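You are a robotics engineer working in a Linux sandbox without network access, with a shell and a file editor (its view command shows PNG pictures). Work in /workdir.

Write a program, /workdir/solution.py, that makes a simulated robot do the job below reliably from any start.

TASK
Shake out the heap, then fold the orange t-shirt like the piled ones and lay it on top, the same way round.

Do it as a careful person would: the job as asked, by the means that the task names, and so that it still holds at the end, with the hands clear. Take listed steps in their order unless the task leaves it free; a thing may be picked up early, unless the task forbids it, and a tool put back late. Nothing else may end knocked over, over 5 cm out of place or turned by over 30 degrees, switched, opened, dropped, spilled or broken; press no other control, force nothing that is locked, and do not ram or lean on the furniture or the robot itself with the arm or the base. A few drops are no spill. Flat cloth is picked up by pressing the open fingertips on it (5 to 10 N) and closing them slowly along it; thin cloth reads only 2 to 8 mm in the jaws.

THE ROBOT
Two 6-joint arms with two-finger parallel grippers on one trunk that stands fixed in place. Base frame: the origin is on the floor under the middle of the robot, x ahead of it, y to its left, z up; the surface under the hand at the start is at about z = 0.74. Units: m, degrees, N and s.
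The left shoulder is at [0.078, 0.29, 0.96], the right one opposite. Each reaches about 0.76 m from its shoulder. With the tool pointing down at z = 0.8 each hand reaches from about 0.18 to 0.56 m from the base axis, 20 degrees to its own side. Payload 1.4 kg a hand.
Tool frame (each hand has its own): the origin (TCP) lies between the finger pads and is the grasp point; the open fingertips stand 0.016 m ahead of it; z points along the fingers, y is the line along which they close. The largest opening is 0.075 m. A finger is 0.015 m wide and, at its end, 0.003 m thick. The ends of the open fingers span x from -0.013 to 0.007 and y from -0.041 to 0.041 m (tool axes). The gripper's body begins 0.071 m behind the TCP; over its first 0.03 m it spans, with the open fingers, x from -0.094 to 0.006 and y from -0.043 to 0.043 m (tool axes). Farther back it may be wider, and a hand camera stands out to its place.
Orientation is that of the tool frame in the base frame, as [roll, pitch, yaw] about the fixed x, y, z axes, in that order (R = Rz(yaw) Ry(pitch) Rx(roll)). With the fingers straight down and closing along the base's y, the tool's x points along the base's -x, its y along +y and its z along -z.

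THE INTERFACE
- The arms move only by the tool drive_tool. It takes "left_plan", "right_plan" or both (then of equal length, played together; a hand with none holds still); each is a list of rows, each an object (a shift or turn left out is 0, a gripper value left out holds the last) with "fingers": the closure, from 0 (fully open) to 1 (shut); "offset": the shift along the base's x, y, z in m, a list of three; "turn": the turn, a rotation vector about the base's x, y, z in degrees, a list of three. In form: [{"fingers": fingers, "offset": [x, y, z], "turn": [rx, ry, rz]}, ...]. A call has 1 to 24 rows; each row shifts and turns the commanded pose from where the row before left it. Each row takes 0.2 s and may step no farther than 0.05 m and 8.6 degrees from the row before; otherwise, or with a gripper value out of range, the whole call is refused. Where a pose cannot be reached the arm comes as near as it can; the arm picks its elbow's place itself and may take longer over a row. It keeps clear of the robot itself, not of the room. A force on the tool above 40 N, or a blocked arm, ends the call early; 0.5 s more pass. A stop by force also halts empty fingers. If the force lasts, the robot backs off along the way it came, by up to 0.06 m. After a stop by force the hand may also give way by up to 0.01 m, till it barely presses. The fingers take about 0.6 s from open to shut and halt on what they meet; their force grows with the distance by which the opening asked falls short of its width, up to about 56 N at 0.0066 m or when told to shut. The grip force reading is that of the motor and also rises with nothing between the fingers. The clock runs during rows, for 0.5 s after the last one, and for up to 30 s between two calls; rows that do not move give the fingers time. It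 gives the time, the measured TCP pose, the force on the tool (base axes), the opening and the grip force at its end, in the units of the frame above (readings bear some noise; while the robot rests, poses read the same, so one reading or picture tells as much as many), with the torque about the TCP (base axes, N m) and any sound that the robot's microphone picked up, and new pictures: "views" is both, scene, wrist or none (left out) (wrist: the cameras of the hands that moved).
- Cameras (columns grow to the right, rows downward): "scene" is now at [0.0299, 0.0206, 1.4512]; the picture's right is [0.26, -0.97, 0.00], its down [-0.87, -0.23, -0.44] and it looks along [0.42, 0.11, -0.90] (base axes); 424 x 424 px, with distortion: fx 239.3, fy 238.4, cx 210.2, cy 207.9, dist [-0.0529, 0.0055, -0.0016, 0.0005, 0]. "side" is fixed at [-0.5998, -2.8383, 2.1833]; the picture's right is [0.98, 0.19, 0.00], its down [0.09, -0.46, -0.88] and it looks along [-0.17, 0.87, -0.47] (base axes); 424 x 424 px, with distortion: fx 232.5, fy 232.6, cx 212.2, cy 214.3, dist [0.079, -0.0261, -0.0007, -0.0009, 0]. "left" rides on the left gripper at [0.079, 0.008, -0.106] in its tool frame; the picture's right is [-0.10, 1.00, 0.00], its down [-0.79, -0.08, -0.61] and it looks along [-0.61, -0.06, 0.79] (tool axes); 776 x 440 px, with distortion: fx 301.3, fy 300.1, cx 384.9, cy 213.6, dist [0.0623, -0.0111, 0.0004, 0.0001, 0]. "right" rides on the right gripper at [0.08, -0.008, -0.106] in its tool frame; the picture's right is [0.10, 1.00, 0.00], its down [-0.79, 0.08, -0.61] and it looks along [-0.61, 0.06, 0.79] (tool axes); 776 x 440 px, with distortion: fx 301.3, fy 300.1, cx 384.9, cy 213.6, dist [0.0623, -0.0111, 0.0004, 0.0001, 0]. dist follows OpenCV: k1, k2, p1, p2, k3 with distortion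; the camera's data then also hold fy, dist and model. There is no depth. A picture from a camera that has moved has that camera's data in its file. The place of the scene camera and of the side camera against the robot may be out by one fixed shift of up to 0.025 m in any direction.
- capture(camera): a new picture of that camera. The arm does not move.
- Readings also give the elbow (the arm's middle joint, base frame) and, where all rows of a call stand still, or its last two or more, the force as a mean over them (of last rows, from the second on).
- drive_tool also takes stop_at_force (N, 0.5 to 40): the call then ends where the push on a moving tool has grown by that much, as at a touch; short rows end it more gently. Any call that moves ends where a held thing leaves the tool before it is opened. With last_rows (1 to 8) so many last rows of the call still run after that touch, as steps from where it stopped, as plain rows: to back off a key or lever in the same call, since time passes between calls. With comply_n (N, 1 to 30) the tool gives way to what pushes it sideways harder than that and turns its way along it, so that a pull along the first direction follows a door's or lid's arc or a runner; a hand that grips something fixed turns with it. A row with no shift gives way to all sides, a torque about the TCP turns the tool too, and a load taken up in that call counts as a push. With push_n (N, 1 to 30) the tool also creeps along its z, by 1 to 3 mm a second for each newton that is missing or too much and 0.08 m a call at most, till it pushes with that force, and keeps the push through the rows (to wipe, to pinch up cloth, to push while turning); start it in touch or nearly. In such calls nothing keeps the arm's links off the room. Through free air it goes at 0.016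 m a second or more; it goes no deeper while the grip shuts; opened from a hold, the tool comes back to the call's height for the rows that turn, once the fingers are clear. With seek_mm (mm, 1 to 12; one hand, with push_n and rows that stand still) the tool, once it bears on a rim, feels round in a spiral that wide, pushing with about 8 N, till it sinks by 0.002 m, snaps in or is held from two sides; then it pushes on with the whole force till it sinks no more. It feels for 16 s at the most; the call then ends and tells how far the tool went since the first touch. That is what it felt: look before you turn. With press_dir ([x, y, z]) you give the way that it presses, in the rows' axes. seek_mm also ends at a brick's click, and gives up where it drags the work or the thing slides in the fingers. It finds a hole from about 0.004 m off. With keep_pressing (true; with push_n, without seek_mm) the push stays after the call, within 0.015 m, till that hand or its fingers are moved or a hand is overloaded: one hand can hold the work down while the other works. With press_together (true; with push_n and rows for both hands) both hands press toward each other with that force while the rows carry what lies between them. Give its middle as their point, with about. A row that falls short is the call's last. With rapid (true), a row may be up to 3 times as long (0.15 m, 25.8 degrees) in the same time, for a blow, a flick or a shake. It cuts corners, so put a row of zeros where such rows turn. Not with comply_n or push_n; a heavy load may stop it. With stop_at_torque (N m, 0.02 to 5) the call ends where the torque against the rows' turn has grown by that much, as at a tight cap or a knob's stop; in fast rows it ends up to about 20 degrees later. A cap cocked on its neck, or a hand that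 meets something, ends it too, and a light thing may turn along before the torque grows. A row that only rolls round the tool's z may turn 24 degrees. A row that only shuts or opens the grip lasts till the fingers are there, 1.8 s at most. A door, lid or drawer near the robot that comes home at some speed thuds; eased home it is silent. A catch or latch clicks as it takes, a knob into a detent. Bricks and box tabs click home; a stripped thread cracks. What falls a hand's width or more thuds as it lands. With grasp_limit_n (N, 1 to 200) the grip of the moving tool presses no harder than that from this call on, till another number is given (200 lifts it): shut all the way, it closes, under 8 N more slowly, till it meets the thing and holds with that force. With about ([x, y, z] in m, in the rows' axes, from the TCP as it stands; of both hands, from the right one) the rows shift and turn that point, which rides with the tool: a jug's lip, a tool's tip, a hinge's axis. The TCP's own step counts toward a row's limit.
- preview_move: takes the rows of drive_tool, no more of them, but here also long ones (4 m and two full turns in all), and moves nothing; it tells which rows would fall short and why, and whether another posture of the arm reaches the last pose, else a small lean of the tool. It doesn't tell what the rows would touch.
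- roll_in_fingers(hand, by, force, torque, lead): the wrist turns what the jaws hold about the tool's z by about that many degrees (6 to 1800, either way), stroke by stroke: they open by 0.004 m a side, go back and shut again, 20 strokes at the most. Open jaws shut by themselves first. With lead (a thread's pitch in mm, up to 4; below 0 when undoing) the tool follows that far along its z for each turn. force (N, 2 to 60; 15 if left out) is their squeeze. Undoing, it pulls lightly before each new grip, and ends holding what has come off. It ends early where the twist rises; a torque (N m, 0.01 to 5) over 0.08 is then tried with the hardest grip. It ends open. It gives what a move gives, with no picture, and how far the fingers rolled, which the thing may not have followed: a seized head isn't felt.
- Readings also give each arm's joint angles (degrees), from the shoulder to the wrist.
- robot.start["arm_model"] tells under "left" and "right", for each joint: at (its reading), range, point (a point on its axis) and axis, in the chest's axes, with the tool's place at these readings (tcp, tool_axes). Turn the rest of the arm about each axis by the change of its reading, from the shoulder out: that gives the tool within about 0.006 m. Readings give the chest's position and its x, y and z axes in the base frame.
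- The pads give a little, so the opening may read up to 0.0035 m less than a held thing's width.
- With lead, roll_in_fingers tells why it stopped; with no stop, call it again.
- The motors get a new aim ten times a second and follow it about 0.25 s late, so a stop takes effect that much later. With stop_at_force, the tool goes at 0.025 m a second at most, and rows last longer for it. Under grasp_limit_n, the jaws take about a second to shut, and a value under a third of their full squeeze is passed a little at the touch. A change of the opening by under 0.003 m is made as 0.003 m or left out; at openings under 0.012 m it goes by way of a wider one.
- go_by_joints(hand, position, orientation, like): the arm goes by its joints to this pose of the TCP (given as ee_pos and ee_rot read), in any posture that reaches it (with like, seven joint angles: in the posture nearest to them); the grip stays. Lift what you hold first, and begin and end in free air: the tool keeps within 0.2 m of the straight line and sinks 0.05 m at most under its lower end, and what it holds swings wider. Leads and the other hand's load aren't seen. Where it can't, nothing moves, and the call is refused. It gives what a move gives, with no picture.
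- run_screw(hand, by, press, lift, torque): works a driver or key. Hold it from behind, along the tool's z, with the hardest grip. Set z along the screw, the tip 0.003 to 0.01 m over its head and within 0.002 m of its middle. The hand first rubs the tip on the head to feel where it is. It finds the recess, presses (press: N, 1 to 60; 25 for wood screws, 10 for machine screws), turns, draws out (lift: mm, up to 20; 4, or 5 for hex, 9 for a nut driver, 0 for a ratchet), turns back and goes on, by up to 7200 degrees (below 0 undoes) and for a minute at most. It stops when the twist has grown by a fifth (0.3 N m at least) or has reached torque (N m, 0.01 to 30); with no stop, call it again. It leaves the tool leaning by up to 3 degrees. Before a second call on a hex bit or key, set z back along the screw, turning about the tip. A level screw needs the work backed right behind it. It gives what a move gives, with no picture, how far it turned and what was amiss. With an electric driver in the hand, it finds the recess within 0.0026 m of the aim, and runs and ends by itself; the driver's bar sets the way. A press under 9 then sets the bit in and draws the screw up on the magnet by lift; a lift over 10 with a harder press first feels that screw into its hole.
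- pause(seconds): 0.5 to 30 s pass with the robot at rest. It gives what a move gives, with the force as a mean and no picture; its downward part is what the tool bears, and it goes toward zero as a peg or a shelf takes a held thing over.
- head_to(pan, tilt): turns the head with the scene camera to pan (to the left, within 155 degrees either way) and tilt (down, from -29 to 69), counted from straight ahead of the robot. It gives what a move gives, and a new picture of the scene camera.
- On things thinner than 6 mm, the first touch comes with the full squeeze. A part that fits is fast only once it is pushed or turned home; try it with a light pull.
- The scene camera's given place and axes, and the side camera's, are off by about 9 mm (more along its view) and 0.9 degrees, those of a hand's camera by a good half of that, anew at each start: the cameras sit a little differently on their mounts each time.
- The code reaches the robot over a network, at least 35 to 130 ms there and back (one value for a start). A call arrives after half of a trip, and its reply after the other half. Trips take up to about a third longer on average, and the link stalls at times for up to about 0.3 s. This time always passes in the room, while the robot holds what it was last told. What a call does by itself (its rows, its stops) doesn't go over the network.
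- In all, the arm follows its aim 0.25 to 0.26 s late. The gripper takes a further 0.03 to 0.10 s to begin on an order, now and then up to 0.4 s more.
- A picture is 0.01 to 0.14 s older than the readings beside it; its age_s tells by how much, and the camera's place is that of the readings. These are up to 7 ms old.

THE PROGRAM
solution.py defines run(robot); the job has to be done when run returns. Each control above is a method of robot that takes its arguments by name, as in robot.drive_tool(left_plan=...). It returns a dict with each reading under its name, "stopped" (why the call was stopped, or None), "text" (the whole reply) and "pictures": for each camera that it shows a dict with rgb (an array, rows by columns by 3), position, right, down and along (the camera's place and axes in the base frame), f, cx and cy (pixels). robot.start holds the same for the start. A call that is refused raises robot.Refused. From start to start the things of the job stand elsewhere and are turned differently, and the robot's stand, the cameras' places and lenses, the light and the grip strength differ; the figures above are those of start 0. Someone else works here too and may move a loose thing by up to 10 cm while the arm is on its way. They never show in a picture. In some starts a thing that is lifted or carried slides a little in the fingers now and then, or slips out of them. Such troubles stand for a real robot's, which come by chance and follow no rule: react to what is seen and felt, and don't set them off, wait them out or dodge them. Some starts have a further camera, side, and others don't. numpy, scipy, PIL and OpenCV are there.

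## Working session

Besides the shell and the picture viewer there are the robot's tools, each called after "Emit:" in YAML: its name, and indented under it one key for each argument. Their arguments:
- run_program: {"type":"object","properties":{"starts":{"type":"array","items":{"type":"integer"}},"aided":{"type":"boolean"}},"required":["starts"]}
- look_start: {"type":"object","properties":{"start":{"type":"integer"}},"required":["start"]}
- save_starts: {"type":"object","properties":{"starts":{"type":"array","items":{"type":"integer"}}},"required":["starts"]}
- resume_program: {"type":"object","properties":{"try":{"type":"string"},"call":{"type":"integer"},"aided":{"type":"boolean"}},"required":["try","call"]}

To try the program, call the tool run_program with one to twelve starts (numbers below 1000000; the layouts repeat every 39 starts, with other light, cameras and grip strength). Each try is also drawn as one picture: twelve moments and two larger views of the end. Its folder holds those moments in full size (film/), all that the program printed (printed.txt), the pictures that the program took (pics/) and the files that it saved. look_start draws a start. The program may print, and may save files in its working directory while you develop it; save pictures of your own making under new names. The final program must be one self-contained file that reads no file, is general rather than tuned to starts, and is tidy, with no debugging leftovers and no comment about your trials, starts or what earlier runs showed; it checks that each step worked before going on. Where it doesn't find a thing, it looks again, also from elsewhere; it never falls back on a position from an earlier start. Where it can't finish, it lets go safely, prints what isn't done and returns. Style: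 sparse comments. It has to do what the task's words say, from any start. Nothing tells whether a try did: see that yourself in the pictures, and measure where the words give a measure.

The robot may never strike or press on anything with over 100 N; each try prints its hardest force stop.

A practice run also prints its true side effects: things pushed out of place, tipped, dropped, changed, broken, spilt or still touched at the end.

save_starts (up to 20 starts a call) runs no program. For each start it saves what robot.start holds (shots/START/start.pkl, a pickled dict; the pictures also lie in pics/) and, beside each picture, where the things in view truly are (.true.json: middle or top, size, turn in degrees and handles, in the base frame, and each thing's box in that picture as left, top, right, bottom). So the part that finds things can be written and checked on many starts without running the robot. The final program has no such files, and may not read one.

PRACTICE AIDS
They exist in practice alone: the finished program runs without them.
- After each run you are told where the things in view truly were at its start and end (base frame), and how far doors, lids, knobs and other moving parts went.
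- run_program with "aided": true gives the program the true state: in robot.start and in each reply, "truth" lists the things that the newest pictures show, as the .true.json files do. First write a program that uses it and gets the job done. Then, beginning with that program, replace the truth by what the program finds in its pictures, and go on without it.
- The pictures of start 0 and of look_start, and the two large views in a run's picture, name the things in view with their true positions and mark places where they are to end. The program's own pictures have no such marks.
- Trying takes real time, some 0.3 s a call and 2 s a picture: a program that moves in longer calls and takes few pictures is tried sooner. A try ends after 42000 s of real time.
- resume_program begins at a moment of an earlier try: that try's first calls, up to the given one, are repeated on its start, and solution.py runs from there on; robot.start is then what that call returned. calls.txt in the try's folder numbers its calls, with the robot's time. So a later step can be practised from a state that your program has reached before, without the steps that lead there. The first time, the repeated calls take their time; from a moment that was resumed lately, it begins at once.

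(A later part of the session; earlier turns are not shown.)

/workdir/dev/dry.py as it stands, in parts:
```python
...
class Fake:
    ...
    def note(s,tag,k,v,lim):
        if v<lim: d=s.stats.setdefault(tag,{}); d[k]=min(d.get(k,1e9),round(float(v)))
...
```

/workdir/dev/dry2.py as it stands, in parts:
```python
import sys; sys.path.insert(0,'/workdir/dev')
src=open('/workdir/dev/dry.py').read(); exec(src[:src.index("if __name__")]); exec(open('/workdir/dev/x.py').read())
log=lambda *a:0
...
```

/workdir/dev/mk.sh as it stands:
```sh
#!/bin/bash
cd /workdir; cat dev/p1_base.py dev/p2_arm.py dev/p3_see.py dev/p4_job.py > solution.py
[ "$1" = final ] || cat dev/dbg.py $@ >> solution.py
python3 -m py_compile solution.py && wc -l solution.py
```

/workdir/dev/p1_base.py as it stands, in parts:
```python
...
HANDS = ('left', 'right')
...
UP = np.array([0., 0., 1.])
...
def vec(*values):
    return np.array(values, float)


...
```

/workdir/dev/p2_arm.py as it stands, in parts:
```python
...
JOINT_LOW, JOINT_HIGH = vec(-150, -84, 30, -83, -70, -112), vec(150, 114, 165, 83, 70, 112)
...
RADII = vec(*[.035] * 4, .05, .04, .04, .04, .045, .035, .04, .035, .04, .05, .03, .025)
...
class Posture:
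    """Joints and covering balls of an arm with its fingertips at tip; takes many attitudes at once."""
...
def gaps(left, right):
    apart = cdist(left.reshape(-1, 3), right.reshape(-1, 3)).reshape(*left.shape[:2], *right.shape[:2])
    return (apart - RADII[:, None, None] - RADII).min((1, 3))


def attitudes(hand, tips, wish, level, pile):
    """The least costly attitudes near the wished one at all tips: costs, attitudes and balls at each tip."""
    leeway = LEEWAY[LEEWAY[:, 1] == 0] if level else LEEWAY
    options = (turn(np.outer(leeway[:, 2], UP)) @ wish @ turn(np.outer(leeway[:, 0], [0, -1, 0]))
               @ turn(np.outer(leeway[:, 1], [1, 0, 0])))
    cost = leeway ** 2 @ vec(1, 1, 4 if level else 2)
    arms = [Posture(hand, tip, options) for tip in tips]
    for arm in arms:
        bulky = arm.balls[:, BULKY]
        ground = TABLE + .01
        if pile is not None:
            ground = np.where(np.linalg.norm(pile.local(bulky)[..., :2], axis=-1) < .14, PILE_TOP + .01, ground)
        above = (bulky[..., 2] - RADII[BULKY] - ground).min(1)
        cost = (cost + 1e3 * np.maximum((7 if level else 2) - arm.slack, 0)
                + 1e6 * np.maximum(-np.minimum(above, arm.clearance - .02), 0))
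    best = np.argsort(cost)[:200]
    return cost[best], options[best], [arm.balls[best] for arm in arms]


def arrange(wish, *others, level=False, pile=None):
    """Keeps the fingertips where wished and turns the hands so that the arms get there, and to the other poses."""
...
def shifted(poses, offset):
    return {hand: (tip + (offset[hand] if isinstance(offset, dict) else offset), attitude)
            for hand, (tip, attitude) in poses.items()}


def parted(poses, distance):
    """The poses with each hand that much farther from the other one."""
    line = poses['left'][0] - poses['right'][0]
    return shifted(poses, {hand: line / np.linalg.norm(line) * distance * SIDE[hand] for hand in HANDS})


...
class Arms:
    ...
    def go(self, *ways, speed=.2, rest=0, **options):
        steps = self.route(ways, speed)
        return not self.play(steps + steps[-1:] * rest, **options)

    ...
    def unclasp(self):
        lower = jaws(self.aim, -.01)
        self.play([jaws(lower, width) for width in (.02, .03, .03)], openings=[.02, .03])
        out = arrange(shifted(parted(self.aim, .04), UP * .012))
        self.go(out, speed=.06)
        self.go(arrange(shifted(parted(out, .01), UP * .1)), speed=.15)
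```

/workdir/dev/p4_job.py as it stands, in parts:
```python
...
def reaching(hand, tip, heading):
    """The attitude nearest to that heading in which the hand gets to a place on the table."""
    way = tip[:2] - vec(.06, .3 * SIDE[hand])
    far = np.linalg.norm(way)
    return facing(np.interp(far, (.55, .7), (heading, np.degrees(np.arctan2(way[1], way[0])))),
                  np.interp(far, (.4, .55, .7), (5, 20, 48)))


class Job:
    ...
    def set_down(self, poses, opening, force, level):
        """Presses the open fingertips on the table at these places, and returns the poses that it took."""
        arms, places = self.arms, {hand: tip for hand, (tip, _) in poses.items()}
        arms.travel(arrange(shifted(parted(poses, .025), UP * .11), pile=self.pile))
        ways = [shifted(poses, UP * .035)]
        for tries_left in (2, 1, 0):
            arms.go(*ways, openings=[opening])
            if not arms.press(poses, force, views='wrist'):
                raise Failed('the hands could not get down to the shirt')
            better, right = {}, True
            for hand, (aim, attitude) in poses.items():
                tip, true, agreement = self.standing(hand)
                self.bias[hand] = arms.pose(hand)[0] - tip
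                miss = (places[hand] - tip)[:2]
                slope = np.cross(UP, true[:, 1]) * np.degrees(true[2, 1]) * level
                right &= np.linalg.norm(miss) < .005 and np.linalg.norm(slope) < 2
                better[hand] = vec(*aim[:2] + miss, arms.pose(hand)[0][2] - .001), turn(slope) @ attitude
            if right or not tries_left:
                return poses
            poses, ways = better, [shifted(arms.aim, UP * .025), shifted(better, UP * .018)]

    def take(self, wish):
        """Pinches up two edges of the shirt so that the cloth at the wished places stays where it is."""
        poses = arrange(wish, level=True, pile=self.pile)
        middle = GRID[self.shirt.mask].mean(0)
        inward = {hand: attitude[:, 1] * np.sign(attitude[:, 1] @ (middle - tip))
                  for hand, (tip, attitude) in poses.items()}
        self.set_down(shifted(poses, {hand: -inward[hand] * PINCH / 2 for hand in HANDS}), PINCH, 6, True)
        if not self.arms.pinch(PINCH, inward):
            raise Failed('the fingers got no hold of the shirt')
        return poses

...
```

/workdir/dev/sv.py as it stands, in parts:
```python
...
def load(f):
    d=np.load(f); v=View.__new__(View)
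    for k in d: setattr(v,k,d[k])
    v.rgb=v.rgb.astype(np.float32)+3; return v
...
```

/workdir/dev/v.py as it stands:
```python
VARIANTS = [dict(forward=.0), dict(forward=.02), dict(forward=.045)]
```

```bash
cd /workdir; cat dev/dbg.py; cat dev/dry.py; cat dev/gp.py dev/st.py dev/ev.py
```

```text
# ================================================================ development only
import os, time, traceback, pickle
START = int(os.getcwd().split('start')[-1].split('_')[0]) if 'start' in os.getcwd() else 0
LOG = open('log.txt', 'w')
def log(*a): print(*a, file=LOG, flush=True)
def truth_frames(T):
    o = [t for t in T if 'orange' in t['name']]; p = [t for t in T if 'teal' in t['name']]
    return (o[0] if o else None), (Frame(*p[0]['centre'][:2], p[0]['yaw'] + 90) if p else None)
def fs(f): return 'None' if f is None else '(%.3f %.3f %.1f)' % (f.x, f.y, f.angle)
class Spy:
    def __init__(s, robot): s.robot = robot; s.start = robot.start; s.Refused = robot.Refused; s.t0 = time.time(); s.job = None; s.n = 0; s.T = robot.start.get('truth')
    def __getattr__(s, name):
        def call(**k):
            fr = [f.name for f in traceback.extract_stack()[:-1] if f.name not in ('<module>', 'run', 'run0', 'play', 'go', '<listcomp>', 'see')]
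            fr = fr[fr.index('do') + 1:] if 'do' in fr else fr[-3:]
            tag = '>'.join(fr)
            if name == 'drive_tool' and 'views' not in k:
                for key, v in SPY_VIEWS.items():
                    if tag.startswith(key[0]) and key[1] in tag: k['views'] = v
            r = getattr(s.robot, name)(**k); s.n += 1
            line = '%03d %-28s t=%.0f/%.0f' % (s.n, tag, r.get('time', 0), time.time() - s.t0)
            if name == 'drive_tool':
                for h in HANDS:
                    if h + '_plan' in k:
                        R = Rotation.from_euler('xyz', r[h + '_ee_rot'], degrees=True).as_matrix(); p = np.array(r[h + '_ee_pos']) + TIP * R[:, 2]
                        line += ' | %s %s e%s F%s g%.4f' % (h[0], p.round(3), ((p - s.job.arms.aim[h][0]) * 1e3).round().astype(int), np.round(r.get(h + '_mean force', r[h + '_force'])).astype(int), r[h + '_finger_gap'])
            log(line)
            if r.get('stopped') or 'short by' in r.get('text', ''):
                t = [l for l in r['text'].split('\n') if 'short by' in l or 'stopped in' in l]; log('   !!', t); print('!!', s.n, tag, str(t)[:160])
            if r.get('truth') and r.get('pictures'):
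                s.T = r['truth']; o, p = truth_frames(s.T)
                if o: log('      T', 'c',  o['centre'], 'top', o['top_z'], 'open', o['lies_open'], 'neck', o['neck'], 'own', o['own_corners'], 'pile', fs(p), 'corners', o['corners'])
            return r
        return call
SPY_VIEWS = {('fold_over', 'carry'): 'wrist', ('fold_over', 'scoop'): 'wrist', ('stack', 'carry'): 'wrist'}
see0 = Job.see
def see(self, scene):
    ok = see0(self, scene); pickle.dump(scene, open('see%03d.pkl' % self.robot.n, 'wb'), protocol=4) if 0 else np.savez_compressed('see%03d.npz' % self.robot.n, rgb=(scene.rgb - 3).round().clip(0, 255).astype(np.uint8), position=scene.position, axes=scene.axes, focal=scene.focal, centre=scene.centre, lens=scene.lens); sh = self.shirt; sp = sh.spread(); hv = None
    msg = 'see: pile %s area %.4f' % (fs(self.pile), sh.area)
    if sp: msg += ' spread %s ov %.3f hem %s' % (fs(sp), overlap(sh.mask, drawn(SHIRT, sp)), [round(float(sh.reach(sp, a, -1)), 3) for a in (.1, 0, -.1)])
    if sh.area < .07: bx = sh.box(15, TABLE + .02); msg += ' box %s %.3f x %.3f' % (fs(bx[0]), 2 * bx[1], 2 * bx[2])
    if hv: msg += ' halved %s fold %.3f slope %.2f hemtips %s' % (fs(hv[0]), hv[1], hv[2], [round(float(sh.reach(hv[0], a, 1)), 3) for a in (.125, -.125)])
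    if self.robot.T:
        o, p = truth_frames(self.robot.T); f = sp or (hv and hv[0])
        if p and self.pile: msg += ' | pile err %s %.1f' % ((p.local(self.pile(0, 0))[:2] * 1e3).round(), self.pile.angle - p.angle)
        if o and f: msg += ' neck %s open %.2f top %.3f hem %s' % ((f.local(np.array(o['neck']))[:2] * 1e3).round(), o['lies_open'], o['top_z'], (f.local(np.array(o['own_corners'][:2]))[:, :2] * 1e3).round().tolist())
    log('   ', msg)
    return ok
Job.see = see
init0 = Job.__init__
def init(self, robot): init0(self, robot); robot.job = self
Job.__init__ = init
run0 = run
def closeup(spy):
    job = spy.job; p = job.pile
    if spy.T: p = truth_frames(spy.T)[1] or p
    job.arms.travel(arrange({'right': (p(-.05, 0, .92), facing(p.angle, -5))}), views='wrist', openings=[.075])
    job.arms.travel(arrange({'right': (p(-.12, 0, .87), facing(p.angle, 25))}), views='wrist')
    job.arms.park(views='scene')
    pickle.dump((job.camera_shift, job.camera_turn), open('cam.pkl', 'wb'))
    o, p = truth_frames(spy.T or [])
    if o and p: print('END c', (p.local(np.array(o['centre']))[:2] * 1e3).round(), 'top', o['top_z'], 'neck', (p.local(np.array(o['neck']))[:2] * 1e3).round())
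def run(robot):
    spy = Spy(robot)
    if 'VARIANTS' in globals(): P.update(VARIANTS[START // 39 % len(VARIANTS)])
    try: run0(spy)
    except Failed as e: print('FAILED', e); return
    closeup(spy)
stand0 = Job.standing
def standing(self, hand):
    t0 = time.process_time(); out = stand0(self, hand); tip, att = self.arms.pose(hand)
    log('       stand', hand, 'off', ((out[0] - tip) * 1e3).round(), 'rot(tool)', (att.T @ turn_between(att, out[1])).round(1), 'slope %.1f' % np.degrees(out[1][2, 1]), 'agree %.2f' % out[2], 'at', out[0][:2].round(3), 'cpu %.1f' % (time.process_time() - t0))
    return out
Job.standing = standing
align0 = Shirt.align
NA = [0]
def align(self, view, tip):
    out = align0(self, view, tip); im = np.ascontiguousarray(np.nan_to_num(view.rgb, nan=60).clip(0, 255).astype(np.uint8)[:, :, ::-1])
    for x, y in out[0].project(self.rim()[0]).clip(-9, 999): cv2.circle(im, (int(x), int(y)), 1, (255, 0, 0), -1)
    NA[0] += 1; cv2.imwrite('al%02d.jpg' % NA[0], im[:350]); return out
Shirt.align = align
down0 = Job.set_down
def set_down(self, wish, *a):
    log('       wish', {h: wish[h][0][:2].round(3).tolist() for h in wish}); return down0(self, wish, *a)
Job.set_down = set_down
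import sys,os,pickle,json,numpy as np,traceback
from scipy.spatial.transform import Rotation as Rot
exec(''.join(open(f'/workdir/dev/{n}.py').read() for n in('p1_base','p2_arm','p3_see','p4_job')))
def tf(T):
    o=[t for t in T if 'orange' in t['name']][0]; c=np.array(o['own_corners']); hem=c[:2].mean(0); d=o['neck']-hem; a=np.degrees(np.arctan2(d[1],d[0]))
    p=[t for t in T if 'teal' in t['name']][0]
    return Frame(*hem[:2],a).moved(.219),Frame(*p['centre'][:2],p['yaw']+90)
Job.standing=lambda s,h:(vec(*s.wish[h][0][:2],s.arms.pose(h)[0][2]),s.wish[h][1],1)
d0=Job.set_down
def sd(s,w,*a): r=d0x(s,w,*a); s.bias=dict.fromkeys(HANDS,np.zeros(3)); return r
def d0x(s,w,*a): s.wish={h:(p[0]*vec(1,1,0)+UP*(.743+abs(p[1][2,1])*a[0]/2),p[1]) for h,p in w.items()}; return d0(s,w,*a)
Job.set_down=sd
class Fake:
    class Refused(Exception): pass
    def __init__(s,n):
        s.start=pickle.load(open(f'/workdir/shots/{n%39}/start.pkl','rb'))
        s.truth=json.load(open(f'/workdir/shots/{n%39}/pics/000_scene.true.json'))['things']
        s.r=dict(s.start,stopped=None,text=''); s.stats={}; s.pile=None
        s.p={h:np.array(s.r[h+'_ee_pos']) for h in HANDS}
        s.R={h:Rot.from_euler('xyz',s.r[h+'_ee_rot'],degrees=True) for h in s.p}
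    def drive_tool(s,left_plan=None,right_plan=None,rapid=False,**k):
        s.r=dict(s.r); st=traceback.extract_stack(); fr=[f for f in st if f.filename=='<string>']
        tag='%s:%d>%s'%(fr[0].name,fr[0].lineno,fr[1].name if len(fr)>2 else '')
        for i in range(len(left_plan or right_plan)):
            A={}
            for h,pl in(('left',left_plan),('right',right_plan)):
                if pl:
                    row=pl[i]; m=3 if rapid else 1
                    if np.linalg.norm(row['offset'])>.05*m or np.linalg.norm(row['turn'])>8.6*m: print('REFUSED',tag,row)
                    s.p[h]=s.p[h]+row['offset']; s.R[h]=Rot.from_rotvec(row['turn'],degrees=True)*s.R[h]
                    if 'fingers' in row: s.r[h+'_finger_gap']=round(max(.004,.075*(1-row['fingers'])),4)
                R=s.R[h].as_matrix(); tip=s.p[h]+TIP*R[:,2]; A[h]=a=Posture(h,tip,R)
                tr=a.clearance
                s.note(tag,'slack'+h[0],a.slack,-2); s.note(tag,'trunk'+h[0],tr*1e3,4)
                if 'travel' in [f.name for f in fr]: s.note(tag,'z'+h[0],(tip[2]-(.82 if np.linalg.norm(s.pile.local(tip)[:2])<.16 else .75))*1e3,8)
                p=s.p[h].copy(); p[2]=max(p[2],.743-.016*R[2,2])
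                s.r[h+'_ee_pos']=p.tolist(); s.r[h+'_ee_rot']=s.R[h].as_euler('xyz',degrees=True).tolist(); s.r[h+'_force']=[0,0,7]
            s.note(tag,'gap',gaps(A['left'].balls[None],A['right'].balls[None])[0,0]*1e3,25)
        s.r['time']+=.5+.2*len(left_plan or right_plan)
        return s.r
    def note(s,tag,k,v,lim):
        if v<lim: d=s.stats.setdefault(tag,{}); d[k]=min(d.get(k,1e9),round(float(v)))
if __name__=='__main__':
  for n in (map(int,sys.argv[1:]) if sys.argv[1:] else range(20)):
    r=Fake(n); j=Job(r); S,j.pile=tf(r.truth); r.pile=j.pile; a=j.arms
    a.park()
    a.travel(arrange({'left': (S(-.02, 0, .79), facing(S.angle, -10)),'right': (j.pile(0, 0, .83), facing(j.pile.angle, -10))})); a.go(arrange(shifted(a.aim,UP*.07)))
    def shape(c,f): sh=Shirt.__new__(Shirt); sh.mask=drawn(c,f); j.shirt=sh
    shape(SHIRT,S); j.shake_out(S); a.park(); S=j.berth(.225); shape(SHIRT*(-1,1),S); j.lay_out(S); a.park(); j.bias=dict.fromkeys(HANDS,np.zeros(3))
    G=j.fold_side(S,-1,max(S.y-j.berth(.185).y,0)); a.park(); shape(SHIRT*(-1,1),G); S=j.fold_side(G,1,0); a.park(); shape(np.c_[-SHIRT[:,0],SHIRT[:,1].clip(-.08,.08)],S)
    S=j.fold_over(S.moved(.039),.18); a.park(); j.stack(S,.083); a.park()
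    print(n,'t %.0f'%(r.r['time']),r.stats)
# gp.py cols dirs : top views with grip (cyan) and release (magenta) points of the step that follows / precedes
import sys,glob,re
sys.path.insert(0,'/workdir/dev'); from sv import *
ims=[]; idx=eval(sys.argv[1]+',')
for d in sys.argv[3:]:
    L=[l for l in open(d+'/log.txt') if re.match(r'\d\d\d ',l)]
    fs=sorted(glob.glob(d+'/see*.npz')); ns=[int(f[-7:-4]) for f in fs]+[999]
    def pts(l): return [np.array(m.split(),float) for m in re.findall(r'\| [lr] \[([^\]]*)\]',l)]
    for i in idx:
        if i>=len(fs): ims.append(ims[0]*0); continue
        s=.0015; im=rect(load(fs[i]),Frame(0,0,0),.746,(.2,.7),(-.14,.38),s)
        nxt=[l for l in L if ns[i]<int(l[:3])<ns[i+1]]; prv=[l for l in L if ns[i-1]<int(l[:3])<ns[i]]
        g=[l for l in nxt if re.search(r'>(pinch|clasp) ',l)]; r=[l for l in prv if '>carry' in l]
        for ls,c in ((g,(0,255,255)),(r,(255,0,255))):
            for p in (pts(ls[-1]) if ls else []): cv2.drawMarker(im,(int((.38-p[1])/s),int((.7-p[0])/s)),c,0,9,1)
        cv2.putText(im,d.split('start')[-1]+':'+fs[i][-7:-4],(2,12),0,.45,(255,255,0),1); ims.append(im)
sheet(ims,int(sys.argv[2]))
# st.py dirs : strip, packet on the table (rectified), end close-ups
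import sys,glob
sys.path.insert(0,'/workdir/dev'); from sv import *
rows=[]
for d in sys.argv[1:]:
    fs=sorted(glob.glob(d+'/see*.npz')); r=[]
    for f,z in zip(fs[-2:],(.75,.76)):
        v=load(f); sh=Shirt(v); b=sh.box(15,TABLE+.02)[0]
        r.append(rect(v,b,z,(-.19,.19),(-.13,.13),.38/230)[:230,:,::-1])
    rs=sorted(glob.glob(d+'/pics/*_right.png'))
    r.append(cv2.resize(cv2.imread(rs[-2])[10:290,235:535][::-1,::-1],(246,230),interpolation=cv2.INTER_AREA))
    r=np.ascontiguousarray(np.hstack(r)); cv2.putText(r,d.split('start')[-1],(2,14),0,.5,(0,255,255),1); rows.append(r)
while len(rows)%2: rows.append(rows[0]*0)
cv2.imwrite('/workdir/m.png',np.vstack([np.hstack(rows[i:i+2]) for i in range(0,len(rows),2)]))
# ev.py dirs : calibrated end views in the pile frame
import sys,glob,re,pickle,json
sys.path.insert(0,'/workdir/dev'); from sv import *
import vis
ims=[]
for d in sys.argv[1:]:
    sh,tw=pickle.load(open(d+'/cam.pkl','rb')); v=View(vis.load(sorted(glob.glob(d+'/pics/*_scene.png'))[-1])); v.position=v.position+sh; v.axes=v.axes@tw
    fr=Frame(*map(float,re.findall(r'pile \(([^)]*)\)',''.join(l for l in open(d+'/log.txt') if ' T c' in l))[-1].split()))
    im=rect(v,fr,.825,(-.14,.14),(-.14,.14),.0008)
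    for e,c in ((0,(0,255,255)),(.025,(255,0,255))):
        cv2.rectangle(im,(int((.14-.0815-e)/.0008),int((.14-.089-e)/.0008)),(int((.14+.0815+e)/.0008),int((.14+.089+e)/.0008)),c,1)
    cv2.putText(im,d.split('start')[-1],(2,12),0,.45,(255,255,0),1); ims.append(im)
sheet(ims,4 if len(ims)>6 else 3)
```

```bash
cd /workdir; time python3 dev/dry.py 1 3 10 2>&1 | tail -20
```

```text
1 t 148 {'fold_side:811>take': {'slackl': -13, 'gap': 12}, 'fold_over:831>unclasp': {'slackl': -9}, 'stack:844>unclasp': {'slackl': -9}}
3 t 146 {'fold_side:811>take': {'slackl': -13, 'gap': 12}, 'fold_over:831>unclasp': {'slackl': -9}}
10 t 147 {'fold_side:811>take': {'slackl': -6, 'gap': 14}}
real	0m31.272s
user	0m26.182s
sys	0m4.632s
```

```bash
cd /workdir; cat > /tmp/d1.py <<'E'
import sys
sys.argv=sys.argv[:1]
src=open('/workdir/dev/dry.py').read().replace("if __name__=='__main__':","if 1:").replace("range(20)","[1]")
src=src.replace("s.note(tag,'gap',","""
            if ('fold_side' in tag or 'unclasp' in tag) and (A['left'].slack<-2 or gaps(A['left'].balls[None],A['right'].balls[None])[0,0]<.025): print(tag,[f.name for f in fr][2:],i,(s.p['left']).round(3),A['left'].joints.round(),round(float(A['left'].slack)),s.p['right'].round(3),round(gaps(A['left'].balls[None],A['right'].balls[None])[0,0],3))
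            s.note(tag,'gap',""")
exec(src)
E
python3 /tmp/d1.py
```

```text
<module>:52>fold_side ['take', 'sd', 'd0x', 'set_down', 'go', 'play', 'drive_tool'] 1 [ 0.645 -0.02   0.789] [-30.  83.  21.  33.   5.  -6.] -9 [ 0.418 -0.102  0.793] 0.042
<module>:52>fold_side ['take', 'sd', 'd0x', 'set_down', 'press', 'go', 'play', 'drive_tool'] 0 [ 0.641 -0.018  0.776] [-30.  83.  23.  32.   5.  -6.] -7 [ 0.416 -0.103  0.786] 0.041
<module>:52>fold_side ['take', 'sd', 'd0x', 'set_down', 'press', 'go', 'play', 'drive_tool'] 1 [ 0.637 -0.016  0.764] [-30.  84.  24.  32.   5.  -6.] -6 [ 0.415 -0.104  0.779] 0.041
<module>:52>fold_side ['take', 'sd', 'd0x', 'set_down', 'press', 'go', 'play', 'drive_tool'] 2 [ 0.634 -0.014  0.751] [-30.  84.  24.  31.   5.  -6.] -6 [ 0.414 -0.105  0.771] 0.041
<module>:52>fold_side ['take', 'sd', 'd0x', 'set_down', 'press', 'go', 'play', 'drive_tool'] 3 [ 0.63  -0.013  0.739] [-30.  86.  24.  32.   5.  -6.] -6 [ 0.412 -0.106  0.764] 0.041
<module>:52>fold_side ['take', 'sd', 'd0x', 'set_down', 'press', 'go', 'play', 'drive_tool'] 4 [ 0.627 -0.011  0.727] [-30.  87.  23.  32.   5.  -6.] -7 [ 0.411 -0.107  0.757] 0.041
<module>:52>fold_side ['take', 'sd', 'd0x', 'set_down', 'press', 'go', 'play', 'drive_tool'] 5 [ 0.623 -0.009  0.714] [-30.  89.  21.  33.   5.  -6.] -9 [ 0.409 -0.108  0.75 ] 0.041
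<module>:52>fold_side ['take', 'sd', 'd0x', 'set_down', 'press', 'go', 'play', 'drive_tool'] 6 [ 0.619 -0.007  0.702] [-30.  92.  17.  35.   5.  -6.] -13 [ 0.408 -0.109  0.743] 0.042
<module>:52>fold_side ['take', 'sd', 'd0x', 'set_down', 'press', 'go', 'play', 'drive_tool'] 7 [ 0.619 -0.007  0.702] [-30.  92.  17.  35.   5.  -6.] -13 [ 0.408 -0.109  0.743] 0.042
<module>:52>fold_side ['take', 'sd', 'd0x', 'set_down', 'press', 'go', 'play', 'drive_tool'] 8 [ 0.619 -0.007  0.702] [-30.  92.  17.  35.   5.  -6.] -13 [ 0.408 -0.109  0.743] 0.042
<module>:52>fold_side ['take', 'pinch', 'play', 'drive_tool'] 0 [ 0.62  -0.005  0.702] [-29.  92.  19.  34.   5.  -5.] -11 [ 0.409 -0.107  0.743] 0.041
<module>:52>fold_side ['take', 'pinch', 'play', 'drive_tool'] 1 [ 0.621 -0.003  0.703] [-29.  91.  21.  33.   5.  -5.] -9 [ 0.411 -0.105  0.744] 0.041
<module>:52>fold_side ['take', 'pinch', 'play', 'drive_tool'] 2 [ 0.622 -0.001  0.702] [-29.  90.  21.  33.   5.  -5.] -9 [ 0.412 -0.104  0.743] 0.041
<module>:52>fold_side ['take', 'pinch', 'play', 'drive_tool'] 3 [0.622 0.001 0.703] [-29.  90.  22.  32.   5.  -5.] -8 [ 0.413 -0.102  0.744] 0.041
<module>:52>fold_side ['take', 'pinch', 'play', 'drive_tool'] 4 [0.623 0.003 0.702] [-29.  90.  23.  32.   4.  -5.] -7 [ 0.415 -0.101  0.743] 0.041
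<module>:52>fold_side ['take', 'pinch', 'play', 'drive_tool'] 5 [0.626 0.01  0.703] [-28.  88.  25.  31.   4.  -4.] -5 [ 0.42  -0.095  0.744] 0.041
<module>:52>fold_side ['take', 'pinch', 'play', 'drive_tool'] 6 [0.626 0.01  0.702] [-28.  89.  25.  31.   4.  -4.] -5 [ 0.42  -0.095  0.743] 0.041
<module>:52>fold_side ['take', 'sd', 'd0x', 'set_down', 'go', 'play', 'drive_tool'] 0 [0.652 0.191 0.827] [-9. 57. 62. 22. -6.  2.] 32 [0.371 0.217 0.825] 0.021
<module>:52>fold_side ['take', 'sd', 'd0x', 'set_down', 'go', 'play', 'drive_tool'] 1 [0.64  0.191 0.79 ] [-11.  61.  60.  25.  -0.   0.] 30 [0.383 0.216 0.789] 0.012
<module>:52>fold_side ['take', 'sd', 'd0x', 'set_down', 'press', 'go', 'play', 'drive_tool'] 0 [0.636 0.192 0.78 ] [-11.  62.  61.  24.  -0.   0.] 31 [0.38  0.213 0.778] 0.018
<module>:52>fold_side ['take', 'sd', 'd0x', 'set_down', 'press', 'go', 'play', 'drive_tool'] 1 [0.632 0.193 0.769] [-11.  62.  61.  24.  -0.   0.] 31 [0.378 0.209 0.766] 0.024
1 t 148 {'<module>:52>fold_side': {'slackl': -13, 'gap': 12}, '<module>:53>fold_over': {'slackl': -9}, '<module>:53>stack': {'slackl': -9}}
```

```bash
cd /workdir; python3 - <<'E'
import pickle
s=pickle.load(open('shots/0/start.pkl','rb'))
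for j in s['arm_model']['left'] if isinstance(s['arm_model']['left'],list) else s['arm_model']['left']['joints']: print(j)
E
python3 - <<'E'
import re
p='/workdir/dev/p2_arm.py'; s=open(p).read()
s=s.replace("""        cost = (cost + 1e3 * np.maximum((7 if level else 2) - arm.slack, 0)
""","""        slack = np.minimum(arm.slack - 5, arm.joints[:, 2] - JOINT_LOW[2] - 22) if level else arm.slack
        cost = (cost + 1e3 * np.maximum(2 - slack, 0)
""")
s=s.replace("""        self.go(out, speed=.06)
        self.go(arrange(shifted(parted(out, .01), UP * .1)), speed=.15)
""","""        self.go(out, speed=.06)
        self.go(*(arrange(shifted(parted(out, .01), UP * rise)) for rise in (.03, .06, .1)), speed=.15)
""")
open(p,'w').write(s)
p='/workdir/dev/p4_job.py'; s=open(p).read()
s=s.replace("poses = arrange(wish, level=True, pile=self.pile)","poses = arrange(wish, shifted(wish, UP * .04), level=True, pile=self.pile)")
open(p,'w').write(s)
E
python3 /tmp/d1.py; python3 dev/dry.py 3 10 
```

```text
<module>:52>fold_side ['take', 'sd', 'd0x', 'set_down', 'go', 'play', 'drive_tool'] 0 [0.652 0.191 0.827] [-9. 57. 62. 22. -6.  2.] 32 [0.371 0.217 0.825] 0.021
<module>:52>fold_side ['take', 'sd', 'd0x', 'set_down', 'go', 'play', 'drive_tool'] 1 [0.64  0.191 0.79 ] [-11.  61.  60.  25.  -0.   0.] 30 [0.383 0.216 0.789] 0.012
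<module>:52>fold_side ['take', 'sd', 'd0x', 'set_down', 'press', 'go', 'play', 'drive_tool'] 0 [0.636 0.192 0.78 ] [-11.  62.  61.  24.  -0.   0.] 31 [0.38  0.213 0.778] 0.018
<module>:52>fold_side ['take', 'sd', 'd0x', 'set_down', 'press', 'go', 'play', 'drive_tool'] 1 [0.632 0.193 0.769] [-11.  62.  61.  24.  -0.   0.] 31 [0.378 0.209 0.766] 0.024
1 t 148 {'<module>:52>fold_side': {'gap': 12}, '<module>:53>fold_over': {'slackl': -9}, '<module>:53>stack': {'slackl': -9}}
3 t 147 {'fold_side:812>take': {'gap': 12}, 'fold_over:832>unclasp': {'slackl': -9}}
10 t 147 {'fold_side:812>take': {'gap': 14}}Traceback (most recent call last):
  File "<stdin>", line 3, in <module>
KeyError: 'joints'
```

```bash
cd /workdir; cat > /tmp/d2.py <<'E'
exec(''.join(open(f'/workdir/dev/{n}.py').read() for n in('p1_base','p2_arm','p3_see','p4_job')))
for y in (.19,.23,.27):
  L=vec(.645,y-.03,.742); R=vec(.385,y,.742)
  for hl,hr in ((5,60),(5,45),(5,75),(-15,60)):
    w={'left':(L,reaching('left',L,hl)),'right':(R,reaching('right',R,hr))}
    a=arrange(w,shifted(w,UP*.04),level=True)
    out=[]
    for dz in (0,.04):
        A={h:Posture(h,a[h][0]+UP*dz,a[h][1]) for h in HANDS}
        D=cdist(A['left'].balls,A['right'].balls)-RADII[:,None]-RADII
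        out.append((np.unravel_index(D.argmin(),D.shape),D.min().round(3)))
    print(y,hl,hr,[(int(o[0][0]),int(o[0][1]),float(o[1])) for o in out],A['left'].joints.round(),A['right'].joints.round(),[ (np.degrees(np.arccos(-a[h][1][2,2])).round(), np.degrees(np.arctan2(a[h][1][1,2],a[h][1][0,2])).round()) for h in HANDS])
E
python3 /tmp/d2.py
```

```text
0.19 5 60 [(6, 10, 0.027), (6, 10, 0.017)] [-14.  61.  59.  25.   1.  -2.] [56. 52. 81.  5.  2. -2.] [(np.float64(35.0), np.float64(-11.0)), (np.float64(42.0), np.float64(59.0))]
0.19 5 45 [(6, 10, 0.031), (5, 10, 0.018)] [-14.  61.  59.  25.   1.  -2.] [58. 52. 80.  6. -7.  8.] [(np.float64(35.0), np.float64(-11.0)), (np.float64(42.0), np.float64(48.0))]
0.19 5 75 [(6, 10, 0.03), (6, 10, 0.022)] [-12.  57.  70.  14.  -6.   7.] [ 54.  53.  79.   8.  11. -12.] [(np.float64(40.0), np.float64(-21.0)), (np.float64(42.0), np.float64(70.0))]
0.19 -15 60 [(6, 10, 0.034), (6, 10, 0.025)] [-12.  61.  58.  26.  -7.  10.] [56. 52. 81.  5.  2. -2.] [(np.float64(35.0), np.float64(-24.0)), (np.float64(42.0), np.float64(59.0))]
0.23 5 60 [(6, 10, 0.028), (6, 10, 0.018)] [-10.  60.  60.  27.   0.  -0.] [58. 59. 68. 10.  1. -1.] [(np.float64(33.0), np.float64(-9.0)), (np.float64(43.0), np.float64(59.0))]
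0.23 5 45 [(6, 10, 0.032), (6, 10, 0.021)] [-10.  56.  71.  15.   0.  -0.] [ 61.  60.  65.  13. -14.  15.] [(np.float64(38.0), np.float64(-9.0)), (np.float64(43.0), np.float64(41.0))]
0.23 5 75 [(6, 10, 0.03), (5, 10, 0.017)] [-10.  60.  60.  27.   0.  -0.] [59. 59. 68. 10. -1.  1.] [(np.float64(33.0), np.float64(-9.0)), (np.float64(43.0), np.float64(57.0))]
0.23 -15 60 [(6, 10, 0.038), (6, 10, 0.028)] [ -6.  58.  66.  21. -16.  22.] [58. 59. 68. 10.  1. -1.] [(np.float64(38.0), np.float64(-33.0)), (np.float64(43.0), np.float64(59.0))]
0.27 5 60 [(6, 10, 0.031), (5, 10, 0.014)] [-6. 59. 61. 28. -1.  2.] [60. 67. 52. 16. -0.  0.] [(np.float64(32.0), np.float64(-8.0)), (np.float64(45.0), np.float64(60.0))]
0.27 5 45 [(6, 10, 0.028), (6, 10, 0.016)] [-6. 55. 72. 16. -1.  2.] [61. 67. 52. 16. -4.  4.] [(np.float64(37.0), np.float64(-8.0)), (np.float64(45.0), np.float64(56.0))]
0.27 5 75 [(6, 10, 0.028), (5, 10, 0.016)] [-6. 59. 61. 28. -1.  2.] [60. 67. 52. 16.  4. -4.] [(np.float64(32.0), np.float64(-8.0)), (np.float64(45.0), np.float64(65.0))]
0.27 -15 60 [(6, 10, 0.032), (6, 10, 0.021)] [ -3.  56.  69.  19. -11.  16.] [60. 67. 52. 16. -0.  0.] [(np.float64(37.0), np.float64(-23.0)), (np.float64(45.0), np.float64(60.0))]
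```

```bash
cd /workdir; sed -i "s/('fold_side' in tag or 'unclasp' in tag)/('unclasp' in [f.name for f in fr])/" /tmp/d1.py; python3 /tmp/d1.py
```

```text
<module>:53>fold_over ['unclasp', 'play', 'drive_tool'] 1 [0.638 0.137 0.779] [  -2.   89.   21.   57.  -44. -105.] -9 [ 0.63  -0.008  0.781] 0.136
<module>:53>fold_over ['unclasp', 'play', 'drive_tool'] 2 [0.638 0.137 0.779] [  -2.   89.   21.   57.  -44. -105.] -9 [ 0.63  -0.008  0.781] 0.136
<module>:53>stack ['unclasp', 'play', 'drive_tool'] 1 [ 0.411 -0.322  0.83 ] [-56.  84.  21.  26.  -6. -85.] -9 [ 0.471 -0.448  0.83 ] 0.12
<module>:53>stack ['unclasp', 'play', 'drive_tool'] 2 [ 0.411 -0.322  0.83 ] [-56.  84.  21.  26.  -6. -85.] -9 [ 0.471 -0.448  0.83 ] 0.12
1 t 148 {'<module>:52>fold_side': {'gap': 12}, '<module>:53>fold_over': {'slackl': -9}, '<module>:53>stack': {'slackl': -9}}
```

```bash
cd /workdir; python3 - <<'E'
p='/workdir/dev/p2_arm.py'; s=open(p).read()
s=s.replace("""        slack = np.minimum(arm.slack - 5, arm.joints[:, 2] - JOINT_LOW[2] - 22) if level else arm.slack
        cost = (cost + 1e3 * np.maximum(2 - slack, 0)
""","""        slack = np.minimum(arm.slack, arm.joints[:, 2] - JOINT_LOW[2] - 15)
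        cost = (cost + 1e3 * np.maximum((7 if level else 2) - slack, 0)
""")
open(p,'w').write(s)
p='/workdir/dev/p4_job.py'; s=open(p).read()
s=s.replace("ways = [shifted(poses, UP * .035)]","ways = [shifted(poses, UP * .03)]")
open(p,'w').write(s)
E
python3 dev/dry.py 1 3 10 2 7; dev/mk.sh dev/v.py
```

```text
1 t 149 {'fold_side:812>take': {'gap': 14}}
3 t 148 {'fold_side:812>take': {'gap': 14}}
10 t 148 {'fold_side:812>take': {'gap': 16}}
2 t 148 {'fold_side:812>take': {'gap': 14}}
7 t 148 {'fold_side:812>take': {'gap': 14}}
956 solution.py
```

Emit:
run_program:
  starts: [1,10,3,40,49,42,79,88,81]
  aided: true

```text
start 1: the program ran to its end; ended at 24 s after 12 calls; force stops 0; side effects: baby tee is still touched; picture: runs/038_start1/film.png
truly, at the start (base frame, m): orange baby t-shirt middle [0.498, 0.038, 0.742], its own corners (two of the hem, then the upper outer ends) [[0.31, 0.165, 0.742], [0.321, -0.104, 0.744], [0.594, -0.167, 0.743], [0.576, 0.251, 0.743]], the middle of its top edge [0.658, 0.045, 0.742], 100% lying open; folded teal t-shirt middle [0.431, -0.394, 0.794], turned -63.0 degrees; folded blue t-shirt middle [0.433, -0.39, 0.774], turned -63.0 degrees; folded cream t-shirt middle [0.432, -0.393, 0.754], turned -64.0 degrees; clothes tray middle [0.432, -0.393, 0.746], turned -63.0 degrees
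truly, at the end (base frame, m): orange baby t-shirt middle [0.493, 0.043, 0.742], its own corners (two of the hem, then the upper outer ends) [[0.321, 0.165, 0.747], [0.322, -0.094, 0.744], [0.584, -0.164, 0.743], [0.573, 0.253, 0.742]], the middle of its top edge [0.653, 0.047, 0.742], 100% lying open; folded blue t-shirt middle [0.433, -0.39, 0.774], turned -63.0 degrees; clothes tray middle [0.432, -0.393, 0.746], turned -63.0 degrees; folded cream t-shirt middle [0.432, -0.393, 0.754], turned -64.0 degrees; folded teal t-shirt middle [0.431, -0.394, 0.794], turned -63.0 degrees; small cog tray middle [0.595, 0.27, 0.476], turned 90.0 degrees; cake tray middle [0.595, -0.375, 0.576], turned -90.0 degrees
FAILED the fingers got no hold of the shirt

start 10: the program ran to its end; ended at 19 s after 8 calls; force stops 0; side effects: baby tee is still touched; picture: runs/038_start10/film.png
truly, at the start (base frame, m): orange baby t-shirt middle [0.402, 0.195, 0.742], its own corners (two of the hem, then the upper outer ends) [[0.199, 0.295, 0.742], [0.248, 0.03, 0.744], [0.526, 0.005, 0.743], [0.451, 0.416, 0.743]], the middle of its top edge [0.561, 0.224, 0.742], 100% lying open; folded teal t-shirt middle [0.368, -0.249, 0.794], turned -89.0 degrees; folded blue t-shirt middle [0.373, -0.247, 0.774], turned -89.0 degrees; folded cream t-shirt middle [0.369, -0.251, 0.754], turned -90.0 degrees; clothes tray middle [0.369, -0.248, 0.746], turned -89.0 degrees
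truly, at the end (base frame, m): orange baby t-shirt middle [0.401, 0.193, 0.742], its own corners (two of the hem, then the upper outer ends) [[0.201, 0.293, 0.742], [0.249, 0.029, 0.745], [0.526, 0.005, 0.743], [0.448, 0.415, 0.743]], the middle of its top edge [0.558, 0.223, 0.742], 100% lying open; clothes tray middle [0.369, -0.248, 0.746], turned -89.0 degrees; folded teal t-shirt middle [0.368, -0.249, 0.794], turned -89.0 degrees; birch play board middle [0.495, 0.12, 0.374], turned 90.0 degrees
FAILED the fingers got no hold of the shirt

start 3: the program crashed; ended at 216 s after 97 calls; force stops 0; side effects: none; picture: runs/038_start3/film.png
truly, at the start (base frame, m): orange baby t-shirt middle [0.411, 0.136, 0.742], its own corners (two of the hem, then the upper outer ends) [[0.251, 0.295, 0.742], [0.212, 0.029, 0.744], [0.468, -0.084, 0.743], [0.528, 0.33, 0.743]], the middle of its top edge [0.571, 0.112, 0.742], 100% lying open; folded teal t-shirt middle [0.327, -0.293, 0.794], turned -93.0 degrees; folded blue t-shirt middle [0.33, -0.294, 0.774], turned -92.0 degrees; folded cream t-shirt middle [0.327, -0.298, 0.754], turned -93.0 degrees; clothes tray middle [0.328, -0.293, 0.746], turned -93.0 degrees
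truly, at the end (base frame, m): orange baby t-shirt middle [0.339, -0.286, 0.816], its own corners (two of the hem, then the upper outer ends) [[0.376, -0.239, 0.813], [0.392, -0.396, 0.779], [0.353, -0.38, 0.806], [0.328, -0.205, 0.824]], the middle of its top edge [0.419, -0.275, 0.804], 34% lying open; folded teal t-shirt middle [0.327, -0.293, 0.794], turned -93.0 degrees; folded blue t-shirt middle [0.33, -0.294, 0.774], turned -92.0 degrees; folded cream t-shirt middle [0.327, -0.298, 0.754], turned -93.0 degrees; clothes tray middle [0.328, -0.293, 0.746], turned -93.0 degrees
!! 96 _run_code>closeup>travel ["right hand out of reach, approached as far as the arm can: row 3 (row 3: the arm would meet the robot's body; short by 0.032 m and 6.0 degrees)"]
!! 97 _run_code>closeup>travel ["right hand out of reach, approached as far as the arm can: row 1 (row 1: the arm would meet the robot's body; short by 0.033 m and 7.0 degrees)"]
Traceback (most recent call last):
  File "solution.py", line 938, in run
    closeup(spy)
    ~~~~~~~^^^^^
  File "solution.py", line 928, in closeup
    job.arms.travel(arrange({'right': (p(-.12, 0, .87), facing(p.angle, 25))}), views='wrist')
    ~~~~~~~~~~~~~~~^^^^^^^^^^^^^^^^^^^^^^^^^^^^^^^^^^^^^^^^^^^^^^^^^^^^^^^^^^^^^^^^^^^^^^^^^^^
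  File "solution.py", line 266, in travel
    raise Failed('the hands could not get to their place')
<run_path>.Failed: the hands could not get to their place

start 40: the program ran to its end; ended at 134 s after 58 calls; force stops 0; side effects: baby tee is still touched; picture: runs/038_start40/film.png
truly, at the start (base frame, m): orange baby t-shirt middle [0.498, 0.038, 0.742], its own corners (two of the hem, then the upper outer ends) [[0.31, 0.165, 0.742], [0.321, -0.104, 0.744], [0.594, -0.167, 0.743], [0.576, 0.251, 0.743]], the middle of its top edge [0.658, 0.045, 0.742], 100% lying open; folded teal t-shirt middle [0.431, -0.394, 0.794], turned -63.0 degrees; folded blue t-shirt middle [0.433, -0.39, 0.774], turned -63.0 degrees; folded cream t-shirt middle [0.432, -0.393, 0.754], turned -64.0 degrees; clothes tray middle [0.432, -0.393, 0.746], turned -63.0 degrees
truly, at the end (base frame, m): orange baby t-shirt middle [0.534, 0.07, 0.747], its own corners (two of the hem, then the upper outer ends) [[0.727, 0.157, 0.744], [0.686, -0.052, 0.755], [0.415, 0.018, 0.78], [0.483, 0.258, 0.75]], the middle of its top edge [0.379, 0.071, 0.744], 78% lying open
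!! 58 fold_side>take>pinch ['left hand out of reach, approached as far as the arm can: row 6 (row 6: the arm would meet the other arm; short by 0.008 m and 0.0 degrees)', 'right hand out 
FAILED the fingers got no hold of the shirt

start 49: the program ran to its end; ended at 166 s after 74 calls; force stops 1, the hardest at 40 N; side effects: none; picture: runs/038_start49/film.png
truly, at the start (base frame, m): orange baby t-shirt middle [0.402, 0.195, 0.742], its own corners (two of the hem, then the upper outer ends) [[0.199, 0.295, 0.742], [0.248, 0.03, 0.744], [0.526, 0.005, 0.743], [0.451, 0.416, 0.743]], the middle of its top edge [0.561, 0.224, 0.742], 100% lying open; folded teal t-shirt middle [0.368, -0.249, 0.794], turned -89.0 degrees; folded blue t-shirt middle [0.373, -0.247, 0.774], turned -89.0 degrees; folded cream t-shirt middle [0.369, -0.251, 0.754], turned -90.0 degrees; clothes tray middle [0.369, -0.248, 0.746], turned -89.0 degrees
truly, at the end (base frame, m): orange baby t-shirt middle [0.51, 0.07, 0.749], its own corners (two of the hem, then the upper outer ends) [[0.675, 0.11, 0.75], [0.672, -0.011, 0.761], [0.42, 0.029, 0.773], [0.438, 0.103, 0.774]], the middle of its top edge [0.354, 0.069, 0.742], 52% lying open; folded blue t-shirt middle [0.373, -0.247, 0.774], turned -89.0 degrees; clothes tray middle [0.369, -0.248, 0.746], turned -89.0 degrees; folded teal t-shirt middle [0.368, -0.249, 0.794], turned -89.0 degrees; folded cream t-shirt middle [0.369, -0.251, 0.754], turned -90.0 degrees; birch play board middle [0.495, 0.12, 0.374], turned 90.0 degrees
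!! 74 fold_over>clasp>scoop ['stopped in row 6 (right hand): the force on the tool passed its limit at 40 N (the readings are from after the stop); the commanded pose is now the measured o
FAILED the fingers got no hold of the folded shirt

start 42: the program ran to its end; ended at 24 s after 12 calls; force stops 0; side effects: baby tee is still touched; picture: runs/038_start42/film.png
truly, at the start (base frame, m): orange baby t-shirt middle [0.411, 0.136, 0.742], its own corners (two of the hem, then the upper outer ends) [[0.251, 0.295, 0.742], [0.212, 0.029, 0.744], [0.468, -0.084, 0.743], [0.528, 0.33, 0.743]], the middle of its top edge [0.571, 0.112, 0.742], 100% lying open; folded teal t-shirt middle [0.327, -0.293, 0.794], turned -93.0 degrees; folded blue t-shirt middle [0.33, -0.294, 0.774], turned -92.0 degrees; folded cream t-shirt middle [0.327, -0.298, 0.754], turned -93.0 degrees; clothes tray middle [0.328, -0.293, 0.746], turned -93.0 degrees
truly, at the end (base frame, m): orange baby t-shirt middle [0.408, 0.134, 0.742], its own corners (two of the hem, then the upper outer ends) [[0.249, 0.29, 0.742], [0.222, 0.025, 0.749], [0.462, -0.085, 0.743], [0.522, 0.329, 0.743]], the middle of its top edge [0.565, 0.112, 0.742], 100% lying open; folded blue t-shirt middle [0.33, -0.294, 0.774], turned -92.0 degrees; clothes tray middle [0.328, -0.293, 0.746], turned -93.0 degrees; folded cream t-shirt middle [0.327, -0.298, 0.754], turned -93.0 degrees; folded teal t-shirt middle [0.327, -0.293, 0.794], turned -93.0 degrees
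FAILED the fingers got no hold of the shirt

start 79: the program ran to its end; ended at 92 s after 42 calls; force stops 0; side effects: baby tee is still touched; picture: runs/038_start79/film.png
truly, at the start (base frame, m): orange baby t-shirt middle [0.498, 0.038, 0.742], its own corners (two of the hem, then the upper outer ends) [[0.31, 0.165, 0.742], [0.321, -0.104, 0.744], [0.594, -0.167, 0.743], [0.576, 0.251, 0.743]], the middle of its top edge [0.658, 0.045, 0.742], 100% lying open; folded teal t-shirt middle [0.431, -0.394, 0.794], turned -63.0 degrees; folded blue t-shirt middle [0.433, -0.39, 0.774], turned -63.0 degrees; folded cream t-shirt middle [0.432, -0.393, 0.754], turned -64.0 degrees; clothes tray middle [0.432, -0.393, 0.746], turned -63.0 degrees
truly, at the end (base frame, m): orange baby t-shirt middle [0.499, 0.086, 0.743], its own corners (two of the hem, then the upper outer ends) [[0.67, 0.219, 0.742], [0.674, -0.037, 0.758], [0.412, -0.118, 0.741], [0.418, 0.278, 0.749]], the middle of its top edge [0.341, 0.085, 0.742], 100% lying open; folded blue t-shirt middle [0.433, -0.39, 0.774], turned -63.0 degrees; clothes tray middle [0.432, -0.393, 0.746], turned -63.0 degrees; folded teal t-shirt middle [0.431, -0.394, 0.794], turned -63.0 degrees; folded cream t-shirt middle [0.432, -0.393, 0.754], turned -64.0 degrees; birch play board middle [0.595, -0.03, 0.374], turned 90.0 degrees; small cog tray middle [0.595, 0.27, 0.476], turned 90.0 degrees
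!! 41 fold_side>take>set_down>set_down ['left hand out of reach, approached as far as the arm can: row 4 (row 4: the arm is stretched; short by 0.034 m and 3.0 degrees)']
!! 42 fold_side>take>set_down>set_down>press ['left hand out of reach, approached as far as the arm can: row 1 (row 1: the arm is stretched; short by 0.008 m and 1.0 degrees)']
FAILED the hands could not get down to the shirt

start 88: the program crashed; ended at 218 s after 97 calls; force stops 0; side effects: none; picture: runs/038_start88/film.png
truly, at the start (base frame, m): orange baby t-shirt middle [0.402, 0.195, 0.742], its own corners (two of the hem, then the upper outer ends) [[0.199, 0.295, 0.742], [0.248, 0.03, 0.744], [0.526, 0.005, 0.743], [0.451, 0.416, 0.743]], the middle of its top edge [0.561, 0.223, 0.742], 100% lying open; folded teal t-shirt middle [0.368, -0.249, 0.794], turned -89.0 degrees; folded blue t-shirt middle [0.373, -0.247, 0.774], turned -89.0 degrees; folded cream t-shirt middle [0.369, -0.251, 0.754], turned -90.0 degrees; clothes tray middle [0.369, -0.249, 0.746], turned -89.0 degrees
truly, at the end (base frame, m): orange baby t-shirt middle [0.374, -0.209, 0.817], its own corners (two of the hem, then the upper outer ends) [[0.445, -0.18, 0.797], [0.415, -0.316, 0.808], [0.372, -0.153, 0.789], [0.319, -0.273, 0.805]], the middle of its top edge [0.357, -0.119, 0.756], 25% lying open; folded teal t-shirt middle [0.368, -0.249, 0.794], turned -89.0 degrees; folded blue t-shirt middle [0.373, -0.247, 0.774], turned -89.0 degrees; folded cream t-shirt middle [0.369, -0.251, 0.754], turned -90.0 degrees; clothes tray middle [0.369, -0.249, 0.746], turned -89.0 degrees
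!! 96 _run_code>closeup>travel ["right hand out of reach, approached as far as the arm can: row 4 (row 4: the arm would meet the robot's body; short by 0.018 m and 5.0 degrees)"]
!! 97 _run_code>closeup>travel ["right hand out of reach, approached as far as the arm can: row 1 (row 1: the arm would meet the robot's body; short by 0.018 m and 5.0 degrees)"]
Traceback (most recent call last):
  File "solution.py", line 938, in run
    closeup(spy)
    ~~~~~~~^^^^^
  File "solution.py", line 928, in closeup
    job.arms.travel(arrange({'right': (p(-.12, 0, .87), facing(p.angle, 25))}), views='wrist')
    ~~~~~~~~~~~~~~~^^^^^^^^^^^^^^^^^^^^^^^^^^^^^^^^^^^^^^^^^^^^^^^^^^^^^^^^^^^^^^^^^^^^^^^^^^^
  File "solution.py", line 266, in travel
    raise Failed('the hands could not get to their place')
<run_path>.Failed: the hands could not get to their place

start 81: the program ran to its end; ended at 191 s after 84 calls; force stops 0; side effects: baby tee is still touched; picture: runs/038_start81/film.png
truly, at the start (base frame, m): orange baby t-shirt middle [0.412, 0.135, 0.742], its own corners (two of the hem, then the upper outer ends) [[0.251, 0.295, 0.742], [0.212, 0.029, 0.744], [0.468, -0.084, 0.743], [0.528, 0.33, 0.743]], the middle of its top edge [0.571, 0.112, 0.742], 100% lying open; folded teal t-shirt middle [0.327, -0.293, 0.794], turned -93.0 degrees; folded blue t-shirt middle [0.33, -0.294, 0.774], turned -92.0 degrees; folded cream t-shirt middle [0.327, -0.298, 0.754], turned -93.0 degrees; clothes tray middle [0.328, -0.293, 0.746], turned -93.0 degrees
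truly, at the end (base frame, m): orange baby t-shirt middle [0.604, 0.032, 0.758], its own corners (two of the hem, then the upper outer ends) [[0.673, 0.054, 0.746], [0.641, -0.038, 0.761], [0.617, 0.001, 0.768], [0.625, 0.016, 0.744]], the middle of its top edge [0.692, 0.022, 0.758], 25% lying open; folded blue t-shirt middle [0.33, -0.294, 0.774], turned -92.0 degrees; clothes tray middle [0.328, -0.293, 0.746], turned -93.0 degrees; folded teal t-shirt middle [0.327, -0.293, 0.794], turned -93.0 degrees; folded cream t-shirt middle [0.327, -0.298, 0.754], turned -93.0 degrees
FAILED the fingers got no hold of the folded shirt
```

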